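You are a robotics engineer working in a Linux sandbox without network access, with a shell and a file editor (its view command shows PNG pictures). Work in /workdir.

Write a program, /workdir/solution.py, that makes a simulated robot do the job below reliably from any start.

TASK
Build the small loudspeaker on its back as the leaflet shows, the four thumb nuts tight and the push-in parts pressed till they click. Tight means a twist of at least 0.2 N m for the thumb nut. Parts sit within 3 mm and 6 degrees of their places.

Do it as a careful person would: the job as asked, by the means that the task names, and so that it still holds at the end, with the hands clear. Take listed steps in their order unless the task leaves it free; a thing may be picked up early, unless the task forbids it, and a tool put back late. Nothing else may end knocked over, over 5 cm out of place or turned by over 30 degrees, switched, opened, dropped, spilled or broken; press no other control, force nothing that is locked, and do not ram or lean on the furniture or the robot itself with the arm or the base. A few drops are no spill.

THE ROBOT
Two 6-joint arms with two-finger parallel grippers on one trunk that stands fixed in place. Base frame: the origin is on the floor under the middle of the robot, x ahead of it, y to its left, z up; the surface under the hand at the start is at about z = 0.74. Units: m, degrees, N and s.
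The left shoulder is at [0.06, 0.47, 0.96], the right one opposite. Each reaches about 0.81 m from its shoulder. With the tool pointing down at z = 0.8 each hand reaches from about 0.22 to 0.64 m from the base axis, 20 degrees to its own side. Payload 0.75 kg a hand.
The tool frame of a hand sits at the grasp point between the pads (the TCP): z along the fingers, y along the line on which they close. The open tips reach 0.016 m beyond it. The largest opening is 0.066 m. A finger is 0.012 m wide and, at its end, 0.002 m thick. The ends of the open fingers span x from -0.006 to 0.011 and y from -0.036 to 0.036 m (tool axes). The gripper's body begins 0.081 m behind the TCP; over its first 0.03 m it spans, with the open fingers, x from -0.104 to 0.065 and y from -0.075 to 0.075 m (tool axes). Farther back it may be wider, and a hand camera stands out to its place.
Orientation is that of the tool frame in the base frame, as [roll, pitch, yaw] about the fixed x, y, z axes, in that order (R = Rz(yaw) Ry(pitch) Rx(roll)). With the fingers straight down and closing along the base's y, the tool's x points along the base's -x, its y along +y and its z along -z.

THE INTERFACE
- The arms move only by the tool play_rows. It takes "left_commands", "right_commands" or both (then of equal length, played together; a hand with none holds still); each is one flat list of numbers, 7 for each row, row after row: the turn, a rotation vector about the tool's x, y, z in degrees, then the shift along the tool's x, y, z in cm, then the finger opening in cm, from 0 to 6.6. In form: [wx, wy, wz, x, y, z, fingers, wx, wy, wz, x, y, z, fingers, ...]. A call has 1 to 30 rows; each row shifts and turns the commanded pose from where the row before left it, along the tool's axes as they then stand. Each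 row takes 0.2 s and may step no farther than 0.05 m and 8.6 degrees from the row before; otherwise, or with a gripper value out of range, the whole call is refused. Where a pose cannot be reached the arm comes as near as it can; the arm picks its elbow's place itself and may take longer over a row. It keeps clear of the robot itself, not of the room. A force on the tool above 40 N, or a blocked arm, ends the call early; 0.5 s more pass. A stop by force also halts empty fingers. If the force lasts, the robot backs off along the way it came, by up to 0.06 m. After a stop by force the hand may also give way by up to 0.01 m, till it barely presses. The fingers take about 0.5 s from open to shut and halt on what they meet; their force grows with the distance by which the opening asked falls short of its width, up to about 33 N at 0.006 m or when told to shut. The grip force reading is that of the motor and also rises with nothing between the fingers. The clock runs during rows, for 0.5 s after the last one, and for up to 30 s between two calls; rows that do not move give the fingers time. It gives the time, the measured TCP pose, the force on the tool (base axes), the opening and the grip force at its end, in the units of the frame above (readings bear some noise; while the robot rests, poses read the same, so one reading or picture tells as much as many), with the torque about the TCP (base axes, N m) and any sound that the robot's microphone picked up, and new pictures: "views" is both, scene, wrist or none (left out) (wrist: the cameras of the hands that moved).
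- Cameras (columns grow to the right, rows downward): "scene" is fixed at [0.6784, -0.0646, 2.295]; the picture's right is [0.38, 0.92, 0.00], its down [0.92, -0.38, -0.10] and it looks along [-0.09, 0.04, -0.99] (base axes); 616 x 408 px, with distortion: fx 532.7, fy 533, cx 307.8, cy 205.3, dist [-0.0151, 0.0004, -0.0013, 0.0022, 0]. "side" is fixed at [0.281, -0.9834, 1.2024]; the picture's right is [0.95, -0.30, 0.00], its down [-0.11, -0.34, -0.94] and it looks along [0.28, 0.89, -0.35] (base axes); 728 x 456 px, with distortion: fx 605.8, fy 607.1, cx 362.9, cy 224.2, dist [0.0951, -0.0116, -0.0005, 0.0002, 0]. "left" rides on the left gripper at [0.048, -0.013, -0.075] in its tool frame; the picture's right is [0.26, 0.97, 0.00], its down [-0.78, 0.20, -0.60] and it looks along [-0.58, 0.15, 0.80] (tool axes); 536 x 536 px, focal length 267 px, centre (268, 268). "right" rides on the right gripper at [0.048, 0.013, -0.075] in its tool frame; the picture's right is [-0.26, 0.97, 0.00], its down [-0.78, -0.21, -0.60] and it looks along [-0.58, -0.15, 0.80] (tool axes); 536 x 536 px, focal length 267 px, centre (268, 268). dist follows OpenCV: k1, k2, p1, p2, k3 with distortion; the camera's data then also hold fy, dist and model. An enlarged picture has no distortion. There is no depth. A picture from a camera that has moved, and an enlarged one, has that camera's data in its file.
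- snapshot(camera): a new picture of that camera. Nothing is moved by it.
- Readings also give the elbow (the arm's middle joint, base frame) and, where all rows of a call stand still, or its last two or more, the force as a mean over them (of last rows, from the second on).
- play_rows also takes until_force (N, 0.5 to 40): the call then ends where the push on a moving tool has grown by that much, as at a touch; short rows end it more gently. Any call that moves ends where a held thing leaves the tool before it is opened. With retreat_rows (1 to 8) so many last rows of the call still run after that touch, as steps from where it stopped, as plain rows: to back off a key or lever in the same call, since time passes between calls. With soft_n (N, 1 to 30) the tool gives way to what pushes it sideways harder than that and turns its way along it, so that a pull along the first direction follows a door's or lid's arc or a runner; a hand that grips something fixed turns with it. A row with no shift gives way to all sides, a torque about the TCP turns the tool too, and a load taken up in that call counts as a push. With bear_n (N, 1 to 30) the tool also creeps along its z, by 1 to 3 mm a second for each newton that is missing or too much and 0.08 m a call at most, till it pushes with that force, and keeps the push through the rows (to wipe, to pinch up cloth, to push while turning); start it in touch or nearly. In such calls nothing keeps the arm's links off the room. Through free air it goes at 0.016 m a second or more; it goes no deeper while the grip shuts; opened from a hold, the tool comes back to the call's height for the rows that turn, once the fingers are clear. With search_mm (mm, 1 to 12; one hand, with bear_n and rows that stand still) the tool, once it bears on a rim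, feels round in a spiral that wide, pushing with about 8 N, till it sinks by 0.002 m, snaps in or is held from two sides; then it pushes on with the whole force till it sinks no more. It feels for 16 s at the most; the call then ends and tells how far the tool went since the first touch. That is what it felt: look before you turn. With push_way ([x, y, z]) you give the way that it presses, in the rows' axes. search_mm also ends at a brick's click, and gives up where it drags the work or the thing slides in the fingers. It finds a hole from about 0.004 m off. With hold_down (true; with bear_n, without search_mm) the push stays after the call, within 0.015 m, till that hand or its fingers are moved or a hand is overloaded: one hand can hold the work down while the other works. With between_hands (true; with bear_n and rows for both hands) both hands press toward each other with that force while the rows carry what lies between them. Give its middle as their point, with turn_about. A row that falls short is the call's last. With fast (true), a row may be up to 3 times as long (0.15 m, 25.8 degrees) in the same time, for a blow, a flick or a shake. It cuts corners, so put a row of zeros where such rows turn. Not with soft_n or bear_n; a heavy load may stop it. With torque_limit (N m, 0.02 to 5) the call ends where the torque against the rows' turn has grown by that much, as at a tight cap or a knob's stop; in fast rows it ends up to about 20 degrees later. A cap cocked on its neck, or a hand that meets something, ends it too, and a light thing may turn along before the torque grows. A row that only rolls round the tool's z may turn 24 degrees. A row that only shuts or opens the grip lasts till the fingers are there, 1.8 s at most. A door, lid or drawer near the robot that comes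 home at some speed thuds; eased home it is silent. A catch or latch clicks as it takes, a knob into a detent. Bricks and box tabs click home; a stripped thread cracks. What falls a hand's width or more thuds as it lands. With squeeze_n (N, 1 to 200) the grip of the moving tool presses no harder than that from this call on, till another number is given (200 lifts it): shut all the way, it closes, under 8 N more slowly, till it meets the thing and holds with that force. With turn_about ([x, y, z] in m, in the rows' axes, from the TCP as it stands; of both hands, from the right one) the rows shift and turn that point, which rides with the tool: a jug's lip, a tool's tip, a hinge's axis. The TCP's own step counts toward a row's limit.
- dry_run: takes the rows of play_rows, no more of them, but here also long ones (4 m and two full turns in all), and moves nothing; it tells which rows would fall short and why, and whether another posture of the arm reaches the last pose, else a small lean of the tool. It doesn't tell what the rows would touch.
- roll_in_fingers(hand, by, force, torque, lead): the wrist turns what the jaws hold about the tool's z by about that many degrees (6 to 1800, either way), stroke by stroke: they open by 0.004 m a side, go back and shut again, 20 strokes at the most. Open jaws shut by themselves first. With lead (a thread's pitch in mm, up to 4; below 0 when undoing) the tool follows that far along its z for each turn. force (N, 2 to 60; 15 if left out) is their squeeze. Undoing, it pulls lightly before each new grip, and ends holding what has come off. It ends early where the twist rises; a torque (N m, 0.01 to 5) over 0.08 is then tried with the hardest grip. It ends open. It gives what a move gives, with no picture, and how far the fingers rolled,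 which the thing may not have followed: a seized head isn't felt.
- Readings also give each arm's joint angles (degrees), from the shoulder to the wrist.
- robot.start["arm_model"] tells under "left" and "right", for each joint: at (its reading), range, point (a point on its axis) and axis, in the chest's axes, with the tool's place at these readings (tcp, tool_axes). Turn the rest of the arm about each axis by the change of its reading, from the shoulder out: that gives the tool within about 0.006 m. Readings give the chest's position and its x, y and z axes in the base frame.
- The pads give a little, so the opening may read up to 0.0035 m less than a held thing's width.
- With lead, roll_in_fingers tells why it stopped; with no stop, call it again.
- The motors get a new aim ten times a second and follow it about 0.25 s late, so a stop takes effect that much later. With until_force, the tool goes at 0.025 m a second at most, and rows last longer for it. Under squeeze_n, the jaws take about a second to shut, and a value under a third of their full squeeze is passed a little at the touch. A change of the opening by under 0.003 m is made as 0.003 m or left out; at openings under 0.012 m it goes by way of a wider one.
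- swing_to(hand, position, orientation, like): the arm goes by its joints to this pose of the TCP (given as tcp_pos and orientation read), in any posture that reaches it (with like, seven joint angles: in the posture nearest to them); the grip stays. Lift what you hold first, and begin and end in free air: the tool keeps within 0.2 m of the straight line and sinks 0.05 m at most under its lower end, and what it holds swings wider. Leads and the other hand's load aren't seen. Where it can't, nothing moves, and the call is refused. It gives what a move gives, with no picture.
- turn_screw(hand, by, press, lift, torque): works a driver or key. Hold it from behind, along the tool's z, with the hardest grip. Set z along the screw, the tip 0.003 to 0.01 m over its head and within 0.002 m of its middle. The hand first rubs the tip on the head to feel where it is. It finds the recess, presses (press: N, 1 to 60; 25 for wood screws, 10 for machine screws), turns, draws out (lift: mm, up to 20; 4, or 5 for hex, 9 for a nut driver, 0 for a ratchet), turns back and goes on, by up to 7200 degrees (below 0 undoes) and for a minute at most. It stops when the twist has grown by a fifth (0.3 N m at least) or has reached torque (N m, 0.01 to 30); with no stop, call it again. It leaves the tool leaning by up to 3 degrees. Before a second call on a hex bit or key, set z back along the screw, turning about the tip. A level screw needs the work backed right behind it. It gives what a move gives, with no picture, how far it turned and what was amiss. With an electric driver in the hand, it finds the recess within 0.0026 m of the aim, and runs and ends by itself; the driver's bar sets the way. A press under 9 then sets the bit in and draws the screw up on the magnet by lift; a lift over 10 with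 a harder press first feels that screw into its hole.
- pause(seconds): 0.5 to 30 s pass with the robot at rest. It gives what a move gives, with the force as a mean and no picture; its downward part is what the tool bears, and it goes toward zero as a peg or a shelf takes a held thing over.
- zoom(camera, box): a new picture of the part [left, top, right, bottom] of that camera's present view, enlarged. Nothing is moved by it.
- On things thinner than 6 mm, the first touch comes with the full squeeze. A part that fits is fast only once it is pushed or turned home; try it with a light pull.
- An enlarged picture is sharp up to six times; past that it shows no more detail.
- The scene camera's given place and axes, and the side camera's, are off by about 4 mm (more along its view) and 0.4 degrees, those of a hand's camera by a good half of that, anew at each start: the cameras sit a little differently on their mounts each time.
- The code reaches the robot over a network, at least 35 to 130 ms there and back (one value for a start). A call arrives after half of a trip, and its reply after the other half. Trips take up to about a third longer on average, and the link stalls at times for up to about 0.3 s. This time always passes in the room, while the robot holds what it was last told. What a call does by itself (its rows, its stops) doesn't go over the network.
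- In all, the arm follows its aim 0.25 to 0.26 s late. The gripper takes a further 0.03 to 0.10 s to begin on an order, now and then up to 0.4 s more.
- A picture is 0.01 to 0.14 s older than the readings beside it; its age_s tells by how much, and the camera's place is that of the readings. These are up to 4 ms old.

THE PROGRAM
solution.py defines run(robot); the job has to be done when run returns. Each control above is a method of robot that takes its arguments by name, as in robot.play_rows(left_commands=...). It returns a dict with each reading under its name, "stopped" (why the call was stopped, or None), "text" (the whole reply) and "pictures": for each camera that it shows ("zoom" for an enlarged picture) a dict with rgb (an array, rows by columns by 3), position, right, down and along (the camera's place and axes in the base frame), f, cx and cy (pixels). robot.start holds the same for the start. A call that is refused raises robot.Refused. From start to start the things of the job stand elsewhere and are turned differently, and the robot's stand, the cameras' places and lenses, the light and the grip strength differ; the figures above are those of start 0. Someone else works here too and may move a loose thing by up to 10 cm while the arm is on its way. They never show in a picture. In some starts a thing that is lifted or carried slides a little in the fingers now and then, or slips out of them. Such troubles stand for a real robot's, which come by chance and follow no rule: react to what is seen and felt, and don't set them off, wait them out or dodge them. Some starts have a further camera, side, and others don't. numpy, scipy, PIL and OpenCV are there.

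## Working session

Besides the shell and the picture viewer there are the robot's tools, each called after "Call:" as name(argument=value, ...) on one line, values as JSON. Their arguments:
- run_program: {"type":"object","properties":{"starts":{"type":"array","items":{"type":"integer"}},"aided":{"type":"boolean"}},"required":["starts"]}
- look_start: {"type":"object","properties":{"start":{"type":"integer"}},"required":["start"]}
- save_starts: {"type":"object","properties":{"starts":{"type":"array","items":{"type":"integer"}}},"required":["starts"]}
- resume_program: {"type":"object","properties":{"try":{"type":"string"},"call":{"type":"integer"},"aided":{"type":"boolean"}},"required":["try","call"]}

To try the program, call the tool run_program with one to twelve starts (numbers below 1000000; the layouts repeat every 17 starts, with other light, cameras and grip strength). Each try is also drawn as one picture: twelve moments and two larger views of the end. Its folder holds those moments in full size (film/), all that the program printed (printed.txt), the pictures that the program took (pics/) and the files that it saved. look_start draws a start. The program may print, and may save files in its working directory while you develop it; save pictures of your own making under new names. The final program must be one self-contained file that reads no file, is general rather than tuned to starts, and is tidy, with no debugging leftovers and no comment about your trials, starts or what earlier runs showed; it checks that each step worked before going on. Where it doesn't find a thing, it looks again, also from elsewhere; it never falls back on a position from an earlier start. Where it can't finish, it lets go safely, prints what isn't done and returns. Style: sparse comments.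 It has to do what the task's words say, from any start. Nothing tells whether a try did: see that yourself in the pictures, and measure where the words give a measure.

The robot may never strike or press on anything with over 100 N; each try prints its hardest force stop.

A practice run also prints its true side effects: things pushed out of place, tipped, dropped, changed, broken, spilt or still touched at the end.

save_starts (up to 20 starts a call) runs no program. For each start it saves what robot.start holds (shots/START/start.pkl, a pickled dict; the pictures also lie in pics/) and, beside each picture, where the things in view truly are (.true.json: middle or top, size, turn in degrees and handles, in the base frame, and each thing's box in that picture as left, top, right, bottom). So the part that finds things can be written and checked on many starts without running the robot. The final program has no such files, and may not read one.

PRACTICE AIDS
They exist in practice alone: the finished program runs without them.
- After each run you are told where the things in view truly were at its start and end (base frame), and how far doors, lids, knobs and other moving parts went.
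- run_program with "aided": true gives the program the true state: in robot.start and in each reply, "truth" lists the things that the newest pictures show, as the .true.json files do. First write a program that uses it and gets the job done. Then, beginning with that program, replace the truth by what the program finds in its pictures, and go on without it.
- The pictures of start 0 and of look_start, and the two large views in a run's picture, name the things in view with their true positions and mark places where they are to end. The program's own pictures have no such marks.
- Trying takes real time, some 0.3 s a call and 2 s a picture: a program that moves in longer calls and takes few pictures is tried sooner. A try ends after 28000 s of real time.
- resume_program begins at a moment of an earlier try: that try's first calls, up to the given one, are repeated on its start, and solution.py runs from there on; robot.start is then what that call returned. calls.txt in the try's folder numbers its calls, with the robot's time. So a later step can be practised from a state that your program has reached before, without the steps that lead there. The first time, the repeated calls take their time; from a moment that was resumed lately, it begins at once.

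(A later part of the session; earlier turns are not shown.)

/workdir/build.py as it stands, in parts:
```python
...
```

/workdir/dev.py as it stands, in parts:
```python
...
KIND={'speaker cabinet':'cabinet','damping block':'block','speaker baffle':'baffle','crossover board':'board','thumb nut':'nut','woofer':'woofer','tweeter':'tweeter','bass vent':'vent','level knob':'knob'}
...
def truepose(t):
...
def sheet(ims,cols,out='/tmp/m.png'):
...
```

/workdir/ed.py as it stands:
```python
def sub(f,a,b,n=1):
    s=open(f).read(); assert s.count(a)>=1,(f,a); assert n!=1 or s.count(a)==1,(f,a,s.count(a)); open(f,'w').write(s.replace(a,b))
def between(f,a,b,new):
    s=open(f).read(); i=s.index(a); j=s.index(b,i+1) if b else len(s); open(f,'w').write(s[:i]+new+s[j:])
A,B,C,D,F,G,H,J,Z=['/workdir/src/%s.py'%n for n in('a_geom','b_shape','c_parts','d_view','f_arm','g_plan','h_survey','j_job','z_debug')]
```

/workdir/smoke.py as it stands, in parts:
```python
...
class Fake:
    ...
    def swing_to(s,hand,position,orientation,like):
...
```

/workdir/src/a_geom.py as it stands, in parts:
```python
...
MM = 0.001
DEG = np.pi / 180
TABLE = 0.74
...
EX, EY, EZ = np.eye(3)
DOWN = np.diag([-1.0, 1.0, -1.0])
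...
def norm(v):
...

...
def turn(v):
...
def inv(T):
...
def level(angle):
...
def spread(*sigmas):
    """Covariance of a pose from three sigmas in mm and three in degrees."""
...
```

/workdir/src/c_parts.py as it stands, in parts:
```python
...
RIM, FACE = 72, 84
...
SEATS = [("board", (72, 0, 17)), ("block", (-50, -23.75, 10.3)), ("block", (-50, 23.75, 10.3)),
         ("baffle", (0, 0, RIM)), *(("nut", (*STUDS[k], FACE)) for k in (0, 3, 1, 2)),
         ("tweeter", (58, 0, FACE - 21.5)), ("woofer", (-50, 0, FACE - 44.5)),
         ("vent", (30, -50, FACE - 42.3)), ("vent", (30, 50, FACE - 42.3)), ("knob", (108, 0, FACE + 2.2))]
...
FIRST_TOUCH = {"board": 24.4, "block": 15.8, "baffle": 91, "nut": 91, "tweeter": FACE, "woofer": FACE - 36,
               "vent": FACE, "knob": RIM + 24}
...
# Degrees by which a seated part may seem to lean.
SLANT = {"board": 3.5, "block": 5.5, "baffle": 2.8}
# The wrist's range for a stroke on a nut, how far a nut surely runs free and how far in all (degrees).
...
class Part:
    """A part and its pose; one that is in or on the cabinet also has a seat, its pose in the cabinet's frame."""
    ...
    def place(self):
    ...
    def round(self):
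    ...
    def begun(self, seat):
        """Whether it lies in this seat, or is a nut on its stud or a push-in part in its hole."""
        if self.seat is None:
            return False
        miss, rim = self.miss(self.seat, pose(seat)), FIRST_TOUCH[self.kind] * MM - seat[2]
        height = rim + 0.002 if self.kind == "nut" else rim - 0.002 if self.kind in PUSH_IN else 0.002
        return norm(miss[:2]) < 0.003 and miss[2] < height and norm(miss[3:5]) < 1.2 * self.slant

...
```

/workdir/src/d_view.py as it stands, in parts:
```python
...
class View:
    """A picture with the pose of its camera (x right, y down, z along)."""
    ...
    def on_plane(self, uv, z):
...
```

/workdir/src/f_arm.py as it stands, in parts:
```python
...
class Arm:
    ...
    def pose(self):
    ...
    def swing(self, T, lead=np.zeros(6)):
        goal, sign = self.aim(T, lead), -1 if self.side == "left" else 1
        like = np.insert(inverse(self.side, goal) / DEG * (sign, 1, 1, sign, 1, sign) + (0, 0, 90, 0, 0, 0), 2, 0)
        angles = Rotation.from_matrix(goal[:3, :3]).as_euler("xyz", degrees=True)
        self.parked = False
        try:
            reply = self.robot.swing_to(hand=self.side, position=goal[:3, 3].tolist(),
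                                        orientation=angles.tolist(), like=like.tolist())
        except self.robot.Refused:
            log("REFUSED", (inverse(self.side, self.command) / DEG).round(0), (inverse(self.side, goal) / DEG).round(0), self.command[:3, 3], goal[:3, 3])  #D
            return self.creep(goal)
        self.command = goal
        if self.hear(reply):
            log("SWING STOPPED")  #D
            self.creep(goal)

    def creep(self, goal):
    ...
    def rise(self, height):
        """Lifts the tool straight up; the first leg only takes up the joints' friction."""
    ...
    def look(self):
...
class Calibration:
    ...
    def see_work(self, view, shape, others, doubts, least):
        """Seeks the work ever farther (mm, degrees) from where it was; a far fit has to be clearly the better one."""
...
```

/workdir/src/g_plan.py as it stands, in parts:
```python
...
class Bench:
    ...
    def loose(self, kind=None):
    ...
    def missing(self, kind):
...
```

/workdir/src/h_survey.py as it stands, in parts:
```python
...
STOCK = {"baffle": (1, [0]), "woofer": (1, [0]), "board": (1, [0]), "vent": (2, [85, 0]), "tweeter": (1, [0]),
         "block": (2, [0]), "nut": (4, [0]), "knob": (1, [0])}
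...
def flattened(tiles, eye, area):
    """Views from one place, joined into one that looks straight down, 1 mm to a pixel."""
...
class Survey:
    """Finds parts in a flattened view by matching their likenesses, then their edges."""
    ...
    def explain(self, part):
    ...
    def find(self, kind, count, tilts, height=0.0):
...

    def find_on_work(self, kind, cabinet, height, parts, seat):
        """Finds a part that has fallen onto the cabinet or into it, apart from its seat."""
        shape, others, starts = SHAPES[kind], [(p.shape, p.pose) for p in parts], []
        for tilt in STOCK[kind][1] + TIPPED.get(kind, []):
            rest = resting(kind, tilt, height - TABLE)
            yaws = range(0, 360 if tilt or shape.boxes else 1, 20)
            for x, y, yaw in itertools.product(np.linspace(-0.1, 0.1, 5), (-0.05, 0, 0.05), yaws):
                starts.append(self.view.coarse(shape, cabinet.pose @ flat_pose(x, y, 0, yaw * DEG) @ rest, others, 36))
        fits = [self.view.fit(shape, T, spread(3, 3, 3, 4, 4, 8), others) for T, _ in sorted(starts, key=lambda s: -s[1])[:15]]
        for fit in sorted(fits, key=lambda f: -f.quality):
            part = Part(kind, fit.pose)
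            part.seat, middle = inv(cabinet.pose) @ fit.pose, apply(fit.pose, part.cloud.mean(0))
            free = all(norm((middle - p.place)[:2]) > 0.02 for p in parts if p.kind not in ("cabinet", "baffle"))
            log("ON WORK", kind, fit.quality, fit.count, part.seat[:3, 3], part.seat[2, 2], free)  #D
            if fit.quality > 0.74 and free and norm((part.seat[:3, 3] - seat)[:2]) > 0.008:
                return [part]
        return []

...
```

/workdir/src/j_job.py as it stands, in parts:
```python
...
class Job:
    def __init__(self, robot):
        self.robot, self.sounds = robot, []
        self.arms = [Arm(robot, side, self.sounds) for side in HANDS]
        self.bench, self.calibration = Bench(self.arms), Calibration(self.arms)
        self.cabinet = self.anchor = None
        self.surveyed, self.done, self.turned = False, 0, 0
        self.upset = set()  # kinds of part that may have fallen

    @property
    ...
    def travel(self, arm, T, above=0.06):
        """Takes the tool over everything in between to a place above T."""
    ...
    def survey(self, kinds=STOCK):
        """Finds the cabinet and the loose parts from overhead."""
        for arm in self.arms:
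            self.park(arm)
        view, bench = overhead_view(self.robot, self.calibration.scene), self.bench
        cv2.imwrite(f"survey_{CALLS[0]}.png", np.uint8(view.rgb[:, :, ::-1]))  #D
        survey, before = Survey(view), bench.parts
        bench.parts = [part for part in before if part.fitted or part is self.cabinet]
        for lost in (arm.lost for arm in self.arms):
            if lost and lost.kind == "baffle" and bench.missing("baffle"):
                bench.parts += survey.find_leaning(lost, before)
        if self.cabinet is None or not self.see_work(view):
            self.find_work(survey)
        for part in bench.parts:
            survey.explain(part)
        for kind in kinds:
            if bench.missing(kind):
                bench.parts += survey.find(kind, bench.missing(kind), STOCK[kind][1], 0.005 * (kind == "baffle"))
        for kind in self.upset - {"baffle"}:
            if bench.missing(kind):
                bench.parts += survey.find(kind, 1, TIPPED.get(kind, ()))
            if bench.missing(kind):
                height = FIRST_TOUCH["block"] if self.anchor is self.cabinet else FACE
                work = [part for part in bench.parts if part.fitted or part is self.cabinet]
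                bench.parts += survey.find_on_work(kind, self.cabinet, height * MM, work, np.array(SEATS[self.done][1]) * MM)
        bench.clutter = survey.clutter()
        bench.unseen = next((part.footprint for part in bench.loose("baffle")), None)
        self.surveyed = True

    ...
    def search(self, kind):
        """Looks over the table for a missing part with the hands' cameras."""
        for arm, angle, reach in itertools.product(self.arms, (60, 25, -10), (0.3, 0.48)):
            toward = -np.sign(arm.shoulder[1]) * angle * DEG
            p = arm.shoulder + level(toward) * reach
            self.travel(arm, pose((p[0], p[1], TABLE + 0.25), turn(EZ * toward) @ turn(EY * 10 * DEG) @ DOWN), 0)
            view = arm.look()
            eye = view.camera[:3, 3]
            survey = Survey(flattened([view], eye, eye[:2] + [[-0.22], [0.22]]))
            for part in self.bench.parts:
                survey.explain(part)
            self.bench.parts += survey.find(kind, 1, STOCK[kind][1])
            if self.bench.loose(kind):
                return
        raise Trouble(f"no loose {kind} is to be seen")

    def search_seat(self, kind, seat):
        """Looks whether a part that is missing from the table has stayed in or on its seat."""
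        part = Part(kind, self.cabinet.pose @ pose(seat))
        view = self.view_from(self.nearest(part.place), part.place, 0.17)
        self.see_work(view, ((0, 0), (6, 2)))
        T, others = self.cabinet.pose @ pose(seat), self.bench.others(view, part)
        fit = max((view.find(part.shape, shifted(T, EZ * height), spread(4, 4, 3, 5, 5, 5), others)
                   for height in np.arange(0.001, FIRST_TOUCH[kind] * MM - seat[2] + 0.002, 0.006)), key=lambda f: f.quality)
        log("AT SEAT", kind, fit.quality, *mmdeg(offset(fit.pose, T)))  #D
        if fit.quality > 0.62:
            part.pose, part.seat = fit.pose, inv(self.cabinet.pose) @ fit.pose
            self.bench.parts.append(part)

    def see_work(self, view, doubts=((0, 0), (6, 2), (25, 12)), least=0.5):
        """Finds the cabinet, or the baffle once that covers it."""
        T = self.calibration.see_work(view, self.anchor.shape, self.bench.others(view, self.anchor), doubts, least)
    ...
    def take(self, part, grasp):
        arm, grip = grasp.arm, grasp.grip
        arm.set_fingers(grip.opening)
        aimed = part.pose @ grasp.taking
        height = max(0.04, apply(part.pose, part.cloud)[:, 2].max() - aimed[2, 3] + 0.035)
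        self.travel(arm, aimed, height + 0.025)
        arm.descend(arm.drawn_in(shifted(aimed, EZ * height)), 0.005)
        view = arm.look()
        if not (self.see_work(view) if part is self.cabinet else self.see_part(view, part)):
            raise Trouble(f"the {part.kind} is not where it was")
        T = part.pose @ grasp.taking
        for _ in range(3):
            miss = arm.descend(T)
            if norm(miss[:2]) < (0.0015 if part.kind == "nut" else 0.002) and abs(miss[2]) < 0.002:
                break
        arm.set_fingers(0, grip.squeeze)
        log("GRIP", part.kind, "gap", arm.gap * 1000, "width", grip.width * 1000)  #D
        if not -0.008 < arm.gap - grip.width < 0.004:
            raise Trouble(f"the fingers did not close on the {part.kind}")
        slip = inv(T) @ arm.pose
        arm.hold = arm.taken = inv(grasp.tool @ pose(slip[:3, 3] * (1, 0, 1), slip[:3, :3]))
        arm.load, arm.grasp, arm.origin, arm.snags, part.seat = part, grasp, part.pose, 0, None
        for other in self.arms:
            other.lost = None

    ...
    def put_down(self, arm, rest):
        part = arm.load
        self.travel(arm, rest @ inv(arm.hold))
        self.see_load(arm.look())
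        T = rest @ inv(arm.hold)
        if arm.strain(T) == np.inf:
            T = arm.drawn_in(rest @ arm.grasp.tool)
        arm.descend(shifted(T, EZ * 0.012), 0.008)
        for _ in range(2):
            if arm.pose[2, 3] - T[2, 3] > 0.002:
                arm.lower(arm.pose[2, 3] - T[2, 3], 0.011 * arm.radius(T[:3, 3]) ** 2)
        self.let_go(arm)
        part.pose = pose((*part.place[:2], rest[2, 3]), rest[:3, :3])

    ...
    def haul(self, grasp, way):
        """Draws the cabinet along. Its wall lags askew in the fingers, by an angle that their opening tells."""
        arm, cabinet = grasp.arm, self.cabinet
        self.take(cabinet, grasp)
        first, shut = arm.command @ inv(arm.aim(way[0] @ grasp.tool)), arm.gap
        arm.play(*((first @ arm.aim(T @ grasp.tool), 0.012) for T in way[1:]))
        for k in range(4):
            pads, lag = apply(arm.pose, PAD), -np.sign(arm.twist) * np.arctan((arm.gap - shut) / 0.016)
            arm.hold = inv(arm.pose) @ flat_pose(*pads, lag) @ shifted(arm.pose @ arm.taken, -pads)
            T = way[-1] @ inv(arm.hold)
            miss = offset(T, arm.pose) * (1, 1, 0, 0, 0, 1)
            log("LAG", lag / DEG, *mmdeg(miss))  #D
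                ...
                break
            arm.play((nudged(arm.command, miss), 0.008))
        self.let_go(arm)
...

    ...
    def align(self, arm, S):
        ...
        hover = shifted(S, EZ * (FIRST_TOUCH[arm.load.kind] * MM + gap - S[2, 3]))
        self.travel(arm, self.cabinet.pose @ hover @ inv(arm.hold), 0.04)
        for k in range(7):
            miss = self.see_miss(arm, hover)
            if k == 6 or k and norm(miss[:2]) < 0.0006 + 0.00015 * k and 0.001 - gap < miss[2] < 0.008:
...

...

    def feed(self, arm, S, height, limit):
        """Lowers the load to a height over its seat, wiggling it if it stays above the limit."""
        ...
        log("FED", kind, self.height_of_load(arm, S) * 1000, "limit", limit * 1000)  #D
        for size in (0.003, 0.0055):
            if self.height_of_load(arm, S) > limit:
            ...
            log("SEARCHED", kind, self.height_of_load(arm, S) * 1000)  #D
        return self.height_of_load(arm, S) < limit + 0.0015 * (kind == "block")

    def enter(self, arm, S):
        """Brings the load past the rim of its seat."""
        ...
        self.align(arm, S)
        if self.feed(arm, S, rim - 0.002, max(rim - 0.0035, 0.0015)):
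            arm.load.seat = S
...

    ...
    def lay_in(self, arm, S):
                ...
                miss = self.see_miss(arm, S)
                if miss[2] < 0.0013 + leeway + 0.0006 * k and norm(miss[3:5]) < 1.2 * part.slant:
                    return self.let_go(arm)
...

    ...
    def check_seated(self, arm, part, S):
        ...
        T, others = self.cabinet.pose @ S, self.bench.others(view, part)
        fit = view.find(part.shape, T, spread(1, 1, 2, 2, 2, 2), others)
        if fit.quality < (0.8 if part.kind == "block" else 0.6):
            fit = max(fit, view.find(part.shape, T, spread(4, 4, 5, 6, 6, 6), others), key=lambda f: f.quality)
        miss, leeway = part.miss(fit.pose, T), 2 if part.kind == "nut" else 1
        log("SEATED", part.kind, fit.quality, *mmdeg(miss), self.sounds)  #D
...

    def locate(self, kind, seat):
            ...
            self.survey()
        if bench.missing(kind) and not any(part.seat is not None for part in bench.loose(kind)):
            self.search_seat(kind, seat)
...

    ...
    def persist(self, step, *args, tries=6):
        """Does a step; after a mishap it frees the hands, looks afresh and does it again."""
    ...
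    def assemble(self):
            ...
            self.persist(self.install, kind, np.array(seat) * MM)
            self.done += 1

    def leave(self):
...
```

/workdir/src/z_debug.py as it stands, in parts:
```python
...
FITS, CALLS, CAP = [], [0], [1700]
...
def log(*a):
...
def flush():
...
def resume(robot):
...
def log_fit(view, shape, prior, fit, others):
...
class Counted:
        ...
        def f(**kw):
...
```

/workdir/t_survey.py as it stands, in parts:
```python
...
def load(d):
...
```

```bash
cd /workdir && cat > p2.py <<'EOF'
from ed import *
# E
sub(F,'''        self.parked = False
        try:
            reply = self.robot.swing_to(''','''        self.parked, height = False, max(self.pose[2, 3], T[2, 3])
        try:
            reply = self.robot.swing_to(''')
sub(F,'''            log("SWING STOPPED")  #D
''','''            log("SWING STOPPED")  #D
            self.rise(height - self.pose[2, 3])
''')
# D
sub(C,'"block": 5.5, "baffle"','"block": 4.5, "baffle"')
sub(C,'''        """Whether it lies in this seat, or is a nut on its stud or a push-in part in its hole."""
        if self.seat is None:
''','''        """Whether it is the baffle on its studs, a nut on its stud or a push-in part in its hole."""
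        if self.seat is None or self.kind == "block":
''')
sub(J,"def feed(self, arm, S, height, limit):","def feed(self, arm, S, height, limit, coax=True):")
sub(J,"for size in (0.003, 0.0055):","for size in (0.003, 0.0055) * coax:")
sub(J,"< limit + 0.0015 * (kind == \"block\")","< limit")
sub(J,"def enter(self, arm, S):","def enter(self, arm, S, coax=True):")
sub(J,"max(rim - 0.0035, 0.0015)):","max(rim - 0.0035, 0.0015), coax):")
sub(J,'''        for k in range(4):
            if self.enter(arm, S):
''','''        for k in range(5):
            if self.enter(arm, S, k > 1 or part.kind != "block"):  # wiggling may tip a block in the fingers
''')
sub(J,"0.0013 + leeway + 0.0006 * k","0.0013 + leeway + 0.0005 * k")
sub(J,'''        fit = view.find(part.shape, T, spread(1, 1, 2, 2, 2, 2), others)
        if fit.quality < (0.8 if part.kind == "block" else 0.6):
            fit = max(fit, view.find(part.shape, T, spread(4, 4, 5, 6, 6, 6), others), key=lambda f: f.quality)
''','''        if part.kind == "block":  # perched on the tray's rim, it looks nearly the same
            fit = view.fit(part.shape, T, spread(1.3, 1.3, 0.5, 0.7, 0.7, 2), others)
            log("FLAT", fit.quality)  #D
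            if fit.quality < 0.74:
                fit = view.fit(part.shape, T, spread(2, 2, 2, 6, 6, 2), others)
            log_fit(view, part.shape, T, fit, others)  #D
        else:
            fit = view.find(part.shape, T, spread(1, 1, 2, 2, 2, 2), others)
            if fit.quality < 0.6:
                fit = max(fit, view.find(part.shape, T, spread(4, 4, 5, 6, 6, 6), others), key=lambda f: f.quality)
''')
# B
sub(J,'''        self.surveyed, self.done, self.turned = False, 0, 0
        self.upset = set()  # kinds of part that may have fallen
''','''        self.surveyed, self.delivered, self.done, self.turned = False, False, 0, 0
        self.upset, self.missed = set(), []  # kinds of part that may have fallen; parts that could not be taken
''')
sub(J,'''        for part in bench.parts:
            survey.explain(part)
        for kind in kinds:''','''        phantoms = [a for a, b in itertools.combinations(self.missed, 2) if norm(a.place - b.place) < 0.015]
        for part in bench.parts + [part for part in phantoms if part.round]:
            survey.explain(part)
        for kind in kinds:''')
sub(J,'''                height = FIRST_TOUCH["block"] if self.anchor is self.cabinet else FACE
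''','''                bare = self.anchor is self.cabinet
                height, seats = (FIRST_TOUCH["block"], [SEATS[self.done]]) if bare else (FACE, SEATS[self.done:])
''')
sub(J,"height * MM, work, np.array(SEATS[self.done][1]) * MM)","height * MM, work, seats)")
sub(H,'''def find_on_work(self, kind, cabinet, height, parts, seat):
        """Finds a part that has fallen onto the cabinet or into it, apart from its seat."""''','''def find_on_work(self, kind, cabinet, height, parts, seats):
        """Finds a part that has fallen onto the cabinet or into it, apart from these seats."""''')
sub(H,"free and norm((part.seat[:3, 3] - seat)[:2]) > 0.008:","free and all(norm(part.seat[:2, 3] / MM - seat[:2]) > 8 for _, seat in seats):")
sub(J,'''            part.pose, part.seat = fit.pose, inv(self.cabinet.pose) @ fit.pose
            self.bench.parts.append(part)
''','''            part.pose, part.seat = fit.pose, inv(self.cabinet.pose) @ fit.pose
            if not self.bench.missing(kind):
                self.bench.parts.remove(self.bench.loose(kind)[-1])
            self.bench.parts.append(part)
''')
sub(J,'''"""Looks whether a part that is missing from the table has stayed in or on its seat."""''','''"""Looks whether a part has stayed in or on its seat."""''')
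sub(J,"        if bench.missing(kind) and not any(part.seat","        if (self.delivered or bench.missing(kind)) and not any(part.seat")
sub(J,'''        self.travel(arm, self.cabinet.pose @ hover @ inv(arm.hold), 0.04)
''','''        self.travel(arm, self.cabinet.pose @ hover @ inv(arm.hold), 0.04)
        self.delivered = True
''')
sub(J,'''        part = arm.load
        self.travel(arm, rest @ inv(arm.hold))
''','''        part, self.delivered = arm.load, False
        self.travel(arm, rest @ inv(arm.hold))
''')
sub(J,'''        view = arm.look()
        if not (self.see_work(view) if part is self.cabinet''','''        view = arm.look()
        self.missed.append(part)
        if not (self.see_work(view) if part is self.cabinet''')
sub(J,'''        slip = inv(T) @ arm.pose
''','''        self.missed.pop()
        slip = inv(T) @ arm.pose
''')
sub(J,'''            self.done += 1
''','''            self.done, self.delivered, self.missed = self.done + 1, False, []
            self.upset.discard(kind)
''')
# C
between(J,"        for arm, angle, reach in itertools.product(self.arms, (60, 25, -10)","            for part in self.bench.parts:\n                survey.explain",'''        for (reach, lean), arm, angle in itertools.product(((0.48, 25), (0.35, 0)), self.arms, (0, 22, 44, 66)):
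            toward = -np.sign(arm.shoulder[1]) * angle * DEG
            p = arm.shoulder + level(toward) * reach
            self.travel(arm, pose((p[0], p[1], TABLE + 0.25), turn(EZ * toward) @ turn(-EY * lean * DEG) @ DOWN), 0)
            view = arm.look()
            middle = view.on_plane(view.size * (0.5, 0.25), TABLE)[0, :2]  # the fingers hide the lower half
            survey = Survey(flattened([view], view.camera[:3, 3], middle + [[-0.19], [0.19]]))
''')
EOF
python3 p2.py && cat > xs.py <<'EOF'
def run(robot):
    robot = Counted(robot); job = resume(robot) or Job(robot)
    try:
        job.persist(job.survey, ())
        for arm in job.arms: job.persist(job.calibrate, arm)
        for (reach, lean), arm, angle in itertools.product(((0.48, 25), (0.35, 0)), job.arms, (0, 22, 44, 66)):
            toward = -np.sign(arm.shoulder[1]) * angle * DEG
            p = arm.shoulder + level(toward) * reach
            job.travel(arm, pose((p[0], p[1], TABLE + 0.25), turn(EZ * toward) @ turn(-EY * lean * DEG) @ DOWN), 0)
            view = arm.look()
            FITS.append(dict(rgb=np.uint8(view.rgb), f=view.f, cx=view.centre[0] + .5, cy=view.centre[1] + .5, camera=view.camera, truth=robot.truth, all=robot.start['truth']))
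        job.leave()
    except Exception: log(traceback.format_exc()); print(traceback.format_exc()[-300:])
    flush()
EOF
python3 build.py xs.py && python3 smoke.py 1 3 2>&1 | tail -5; python3 build.py xs.py
```

```text
2098 lines
troubles 6 cpu 5
3 time 239 calls 209 pics 57
345 TROUBLE the block does not sit in its place ['Traceback (most recent call last):', '  File "<string>", line 584, in persist', '  File "<string>", line 573, in install']
366 TROUBLE the block does not sit in its place ['Traceback (most recent call last):', '  File "<string>", line 584, in persist', '  File "<string>", line 573, in install']
387 TROUBLE the block does not sit in its place ['Traceback (most recent call last):', '  File "<string>", line 584, in persist', '  File "<string>", line 573, in install']
2098 lines
```

```bash
cd /workdir && cat smoke.py; cat t47.py
```

```text
"""smoke.py layout...: runs the job against a perfect kinematic robot with stubbed vision, to catch plain bugs"""
exec(open('/workdir/dev.py').read())
os.makedirs('/tmp/smoke',exist_ok=True); os.chdir('/tmp/smoke'); RESUME=None
checkpoint=lambda *a:None
class Fake:
    Refused=type('Refused',(Exception,),{})
    def __init__(s,n):
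        s.start=FakeRobot(n).start; s.T={h:tcp(s.start,h) for h in HANDS}; s.gap={h:.066 for h in HANDS}; s.t=0; s.n=0; s.job=None; s.twist=0; s.rolled=0
        s.mount={h:inv(s.T[h])@camera_pose(s.start['pictures'][h]) for h in HANDS}; s.truth=None
    def reply(s,text='',**kw):
        r=dict(stopped=None,text=text,time_s=round(s.t,1),pictures={}); s.n+=1
        for h in HANDS: r.update({h+'_tcp_pos':s.T[h][:3,3].tolist(),h+'_orientation':Rotation.from_matrix(s.T[h][:3,:3]).as_euler('xyz',degrees=True).tolist(),h+'_finger_gap':s.gap[h],h+'_ft_force':[0,0,0],h+'_ft_torque':[0,0,s.twist],h+'_joint angles':[0]*7})
        return {**r,**kw}
    def play_rows(s,**kw):
        h='left' if 'left_commands' in kw else 'right'; rows=np.reshape(kw[h+'_commands'],(-1,7)); assert 1<=len(rows)<=30,len(rows); text=''; s.twist=0
        A=pose(kw.get('turn_about',(0,0,0)))
        for r in rows:
            assert norm(r[3:6])<=5.001 and (norm(r[:3])<=8.6 or (norm(r[:2])==0 and norm(r[3:6])==0 and abs(r[2])<=24)),r
            s.T[h]=s.T[h]@A@pose(r[3:6]/100,turn(r[:3]*DEG))@inv(A); s.t+=.2
            s.gap[h]=r[6]/100 if r[6]>0 else s.width
            if 'torque_limit' in kw:
                s.rolled+=r[2]
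                if s.rolled>2100: text='now the measured one'; s.twist=.35; s.stops=getattr(s,'stops',0)+1; s.rolled*=s.stops%2; break
        if kw.get('bear_n',0)>10: text='heard: snap'
        s.t+=.6; return s.reply(text)
    def swing_to(s,hand,position,orientation,like):
        T=pose(position,Rotation.from_euler('xyz',orientation,degrees=True).as_matrix()); s.t+=1+np.abs(inverse(hand,T)-inverse(hand,s.T[hand])).max()/1.0; s.T[hand]=T; return s.reply()
    def snapshot(s,camera):
        C=s.T[camera]@s.mount[camera]; s.t+=.1; s.pics+=1
        return s.reply(pictures={camera:dict(rgb=np.zeros((536,536,3)),f=267,cx=268,cy=268,position=C[:3,3],right=C[:3,0],down=C[:3,1],along=C[:3,2])})
View.find=lambda self,shape,prior,cov,others=(),least=.6: Fit(prior,np.eye(6),.9,100)
def survey(self,kinds=STOCK):
    for arm in self.arms: self.park(arm)
    if self.cabinet is None:
        self.bench.parts=true_parts(N); self.cabinet=self.anchor=self.bench.of_kind('cabinet')[0]; self.calibration.work=self.cabinet.pose
Job.survey=survey
take0=Job.take
def take(self,part,grasp): R.width=grasp.grip.width; take0(self,part,grasp)
Job.take=take; Arm.ROLLING=Arm.ROLLING*0
for N in map(int,sys.argv[1:]):
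    R=Fake(N); R.pics=0; LOG.clear(); run(R); print(N,'time',round(R.t),'calls',R.n,'pics',R.pics); print('\n'.join([l for l in LOG if 'TROUBLE' in l or 'Traceback' in l][:3]))
exec(open('/workdir/dev.py').read())
log_fit=lambda *a:None
L=[]; log=lambda *a:L.append(a)
fs=sorted(glob.glob('runs/034_start105/pics/*left.png'))[-7:]
ims=[]
for f in fs:
    v=View(loadpic(f)); eye=v.camera[:3,3]; mid=eye+level(bearing(eye-SHOULDER['left']))*.18
    fl=flattened([v],eye,mid[:2]+[[-.2],[.2]]); out=[]
    for kind in ('vent','knob','nut','block','tweeter','board'):
        s=Survey(fl); L.clear(); r=s.find(kind,1,STOCK[kind][1]); c=max([(max(l[3]),l[2]) for l in L if l[0]=='cand'],key=lambda x:x[0],default=(0,0))
        out.append('%s %.2f %s'%(kind,c[0],c[1] if r else ''))
    print(f[-13:],eye,out); ims.append(np.uint8(fl.rgb[:,:,::-1]))
ims.append(cv2.resize(np.uint8(v.rgb[:,:,::-1]),(400,400)))
sheet(ims,4)
```

Call:
run_program(starts=[105,111,113], aided=true)

```text
start 105: the program ran to its end; ended at 65 s after 67 calls; force stops 0; side effects: none; picture: runs/035_start105/film.png
truly, at the start (base frame, m): speaker cabinet middle [0.443, 0.127, 0.785], turned -177.0 degrees; damping block middle [0.487, 0.468, 0.752], turned -151.0 degrees; damping block middle [0.585, 0.517, 0.752], turned -174.0 degrees; speaker baffle middle [0.569, -0.345, 0.759], turned 41.0 degrees; crossover board middle [0.477, 0.32, 0.752], turned -50.0 degrees; thumb nut middle [0.528, -0.056, 0.747], turned 76.0 degrees; thumb nut middle [0.327, -0.007, 0.747], turned -90.0 degrees; thumb nut middle [0.432, -0.035, 0.747], turned -172.0 degrees; thumb nut middle [0.52, -0.15, 0.747], turned 167.0 degrees; woofer middle [0.335, 0.403, 0.775], turned 75.0 degrees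; tweeter middle [0.612, 0.432, 0.756], turned 19.0 degrees; bass vent middle [0.705, 0.545, 0.755], turned -81.0 degrees; bass vent middle [0.774, 0.46, 0.755], turned 138.0 degrees; level knob middle [0.345, -0.133, 0.749], turned 71.0 degrees; baffle rest middle [0.693, -0.16, 0.747], turned -78.0 degrees
truly, at the end (base frame, m): speaker cabinet middle [0.443, 0.127, 0.785], turned -177.0 degrees; damping block middle [0.487, 0.468, 0.752], turned -151.0 degrees; damping block middle [0.585, 0.517, 0.752], turned -174.0 degrees; speaker baffle middle [0.569, -0.345, 0.759], turned 41.0 degrees; crossover board middle [0.477, 0.32, 0.752], turned -50.0 degrees; thumb nut middle [0.528, -0.056, 0.747], turned 76.0 degrees; thumb nut middle [0.327, -0.007, 0.747], turned -90.0 degrees; thumb nut middle [0.432, -0.035, 0.747], turned -172.0 degrees; thumb nut middle [0.52, -0.15, 0.747], turned 167.0 degrees; woofer middle [0.335, 0.403, 0.775], turned 75.0 degrees; tweeter middle [0.612, 0.432, 0.756], turned 19.0 degrees; bass vent middle [0.705, 0.545, 0.755], turned -81.0 degrees; bass vent middle [0.774, 0.46, 0.755], turned 138.0 degrees; level knob middle [0.345, -0.133, 0.749], turned 71.0 degrees

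start 111: the program ran to its end; ended at 64 s after 67 calls; force stops 0; side effects: none; picture: runs/035_start111/film.png
truly, at the start (base frame, m): speaker cabinet middle [0.399, -0.079, 0.785], turned 85.0 degrees; damping block middle [0.394, 0.107, 0.752], turned -69.0 degrees; damping block middle [0.519, 0.455, 0.752], turned 46.0 degrees; speaker baffle middle [0.694, -0.46, 0.765], turned 69.0 degrees; crossover board middle [0.572, 0.258, 0.752], turned -22.0 degrees; thumb nut middle [0.555, -0.074, 0.747], turned 54.0 degrees; thumb nut middle [0.513, -0.283, 0.747], turned 57.0 degrees; thumb nut middle [0.357, -0.319, 0.747], turned 135.0 degrees; thumb nut middle [0.382, -0.488, 0.747], turned 175.0 degrees; woofer middle [0.606, 0.043, 0.775], turned -156.0 degrees; tweeter middle [0.64, 0.46, 0.756], turned 1.0 degrees; bass vent middle [0.734, 0.394, 0.755], turned 175.0 degrees; bass vent middle [0.313, 0.211, 0.755], turned 2.0 degrees; level knob middle [0.614, -0.103, 0.749], turned 90.0 degrees
truly, at the end (base frame, m): speaker cabinet middle [0.399, -0.079, 0.785], turned 85.0 degrees; damping block middle [0.394, 0.107, 0.752], turned -69.0 degrees; damping block middle [0.519, 0.455, 0.752], turned 46.0 degrees; speaker baffle middle [0.694, -0.46, 0.765], turned 69.0 degrees; crossover board middle [0.572, 0.258, 0.752], turned -22.0 degrees; thumb nut middle [0.555, -0.074, 0.747], turned 54.0 degrees; thumb nut middle [0.513, -0.283, 0.747], turned 57.0 degrees; thumb nut middle [0.357, -0.319, 0.747], turned 135.0 degrees; thumb nut middle [0.382, -0.488, 0.747], turned 175.0 degrees; woofer middle [0.606, 0.043, 0.775], turned -156.0 degrees; tweeter middle [0.64, 0.46, 0.756], turned 1.0 degrees; bass vent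 middle [0.734, 0.394, 0.755], turned 175.0 degrees; bass vent middle [0.313, 0.211, 0.755], turned 2.0 degrees; level knob middle [0.614, -0.103, 0.749], turned 90.0 degrees

start 113: the program ran to its end; ended at 63 s after 67 calls; force stops 0; side effects: none; picture: runs/035_start113/film.png
truly, at the start (base frame, m): speaker cabinet middle [0.431, 0.052, 0.785], turned -51.0 degrees; damping block middle [0.467, 0.467, 0.752], turned 46.0 degrees; damping block middle [0.718, 0.386, 0.752], turned 71.0 degrees; speaker baffle middle [0.729, -0.354, 0.763], turned 111.0 degrees; crossover board middle [0.648, 0.135, 0.752], turned 93.0 degrees; thumb nut middle [0.514, -0.296, 0.747], turned 173.0 degrees; thumb nut middle [0.423, -0.217, 0.747], turned 143.0 degrees; thumb nut middle [0.448, -0.152, 0.747], turned -60.0 degrees; thumb nut middle [0.637, -0.094, 0.747], turned 120.0 degrees; woofer middle [0.538, 0.314, 0.775], turned -108.0 degrees; tweeter middle [0.691, 0.463, 0.756], turned -170.0 degrees; bass vent middle [0.319, 0.299, 0.755], turned -55.0 degrees; bass vent middle [0.38, 0.39, 0.755], turned -140.0 degrees; level knob middle [0.527, -0.179, 0.749], turned -157.0 degrees
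truly, at the end (base frame, m): speaker cabinet middle [0.431, 0.052, 0.785], turned -51.0 degrees; damping block middle [0.467, 0.467, 0.752], turned 46.0 degrees; damping block middle [0.718, 0.386, 0.752], turned 71.0 degrees; speaker baffle middle [0.729, -0.354, 0.763], turned 111.0 degrees; crossover board middle [0.648, 0.135, 0.752], turned 93.0 degrees; thumb nut middle [0.514, -0.296, 0.747], turned 173.0 degrees; thumb nut middle [0.423, -0.217, 0.747], turned 143.0 degrees; thumb nut middle [0.448, -0.152, 0.747], turned -60.0 degrees; thumb nut middle [0.637, -0.094, 0.747], turned 120.0 degrees; woofer middle [0.538, 0.314, 0.775], turned -108.0 degrees; tweeter middle [0.691, 0.463, 0.756], turned -170.0 degrees; bass vent middle [0.319, 0.299, 0.755], turned -55.0 degrees; bass vent middle [0.38, 0.39, 0.755], turned -140.0 degrees; level knob middle [0.527, -0.179, 0.749], turned -157.0 degrees
```

```bash
cd /workdir && sed -i 's/^def survey(self,kinds=STOCK):/View.fit=lambda self,shape,prior,cov,others=(),start=None,reach=8: Fit(prior,np.eye(6),.9,100)\ndef survey(self,kinds=STOCK):/' smoke.py && cat > t51.py <<'EOF'
exec(open('/workdir/dev.py').read())
log_fit=lambda *a:None
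log=lambda *a:None
n=sys.argv[1]; FF=[f for f in pickle.load(open(f'runs/035_start{n}/fits.pkl','rb')) if 'rgb' in f]
parts=[Part(KIND[t['name']],truepose(t)) for t in FF[0]['all'] if t['name'] in KIND]
hits={id(p):[] for p in parts}; ims=[]; t0=time.time()
for k,f in enumerate(FF):
    view=View(f,f['camera']); middle = view.on_plane(view.size * (0.5, 0.25), TABLE)[0, :2]
    fl=flattened([view], view.camera[:3, 3], middle + [[-0.19], [0.19]]); ims.append(np.uint8(fl.rgb[:,:,::-1]))
    for kind in STOCK:
        if kind=='baffle': continue
        s=Survey(fl)
        for p in parts:
            if p.kind!=kind: s.explain(p)
        for r in s.find(kind,STOCK[kind][0],STOCK[kind][1]):
            p=min((p for p in parts if p.kind==kind),key=lambda p:norm(p.place-r.place))
            if norm(p.place-r.place)<.015: hits[id(p)].append((k,round(norm(p.place-r.place)*1000)))
            else: print('FALSE',k,kind,r.place,r.pose[:3,2],'nearest',p.place)
for p in parts: print(p.kind,p.place[:2],hits[id(p)])
print(time.time()-t0); sheet(ims,4,f'/tmp/s{n}.png')
EOF
python3 t51.py 105 > /tmp/a.txt & python3 t51.py 111 > /tmp/b.txt; wait; cat /tmp/a.txt /tmp/b.txt
```

```text
cabinet [0.44 0.13] []
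block [0.49 0.47] [(8, 2)]
block [0.58 0.52] [(0, 3)]
baffle [ 0.57 -0.34] []
board [0.48 0.32] [(8, 2), (9, 2), (10, 2)]
nut [ 0.53 -0.06] [(2, 2), (6, 2)]
nut [ 0.33 -0.01] [(3, 1), (7, 2), (11, 0), (15, 1)]
nut [ 0.43 -0.04] [(2, 2), (3, 1), (6, 2), (7, 2)]
nut [ 0.52 -0.15] [(5, 3), (6, 2)]
woofer [0.34 0.4 ] [(9, 3)]
tweeter [0.61 0.43] [(0, 2)]
vent [0.71 0.52] [(0, 3)]
vent [0.76 0.48] [(0, 4)]
knob [ 0.34 -0.13] [(3, 2), (14, 3), (15, 2)]
33.25564646720886
cabinet [ 0.4  -0.08] []
block [0.39 0.11] [(10, 1)]
block [0.52 0.46] [(8, 2)]
baffle [ 0.69 -0.46] []
board [0.57 0.26] [(1, 1), (2, 1), (9, 1)]
nut [ 0.56 -0.07] [(2, 2), (5, 3), (6, 2)]
nut [ 0.51 -0.28] [(5, 4), (12, 5), (13, 4)]
nut [ 0.36 -0.32] [(13, 4), (14, 4), (15, 2)]
nut [ 0.38 -0.49] [(12, 5), (13, 5)]
woofer [0.61 0.04] [(2, 1), (6, 2)]
tweeter [0.64 0.46] [(0, 1)]
vent [0.71 0.4 ] [(0, 2), (1, 1)]
vent [0.34 0.21] [(7, 2), (9, 2), (10, 1), (11, 1)]
knob [ 0.61 -0.1 ] [(2, 2), (5, 3), (6, 3)]
35.06397008895874
```

```bash
cd /workdir && python3 smoke.py 1 12 2>&1 | tail -5; python3 build.py x0.py
```

```text
1 time 895 calls 536 pics 114

troubles 0 cpu 14
12 time 859 calls 509 pics 108

2085 lines
```

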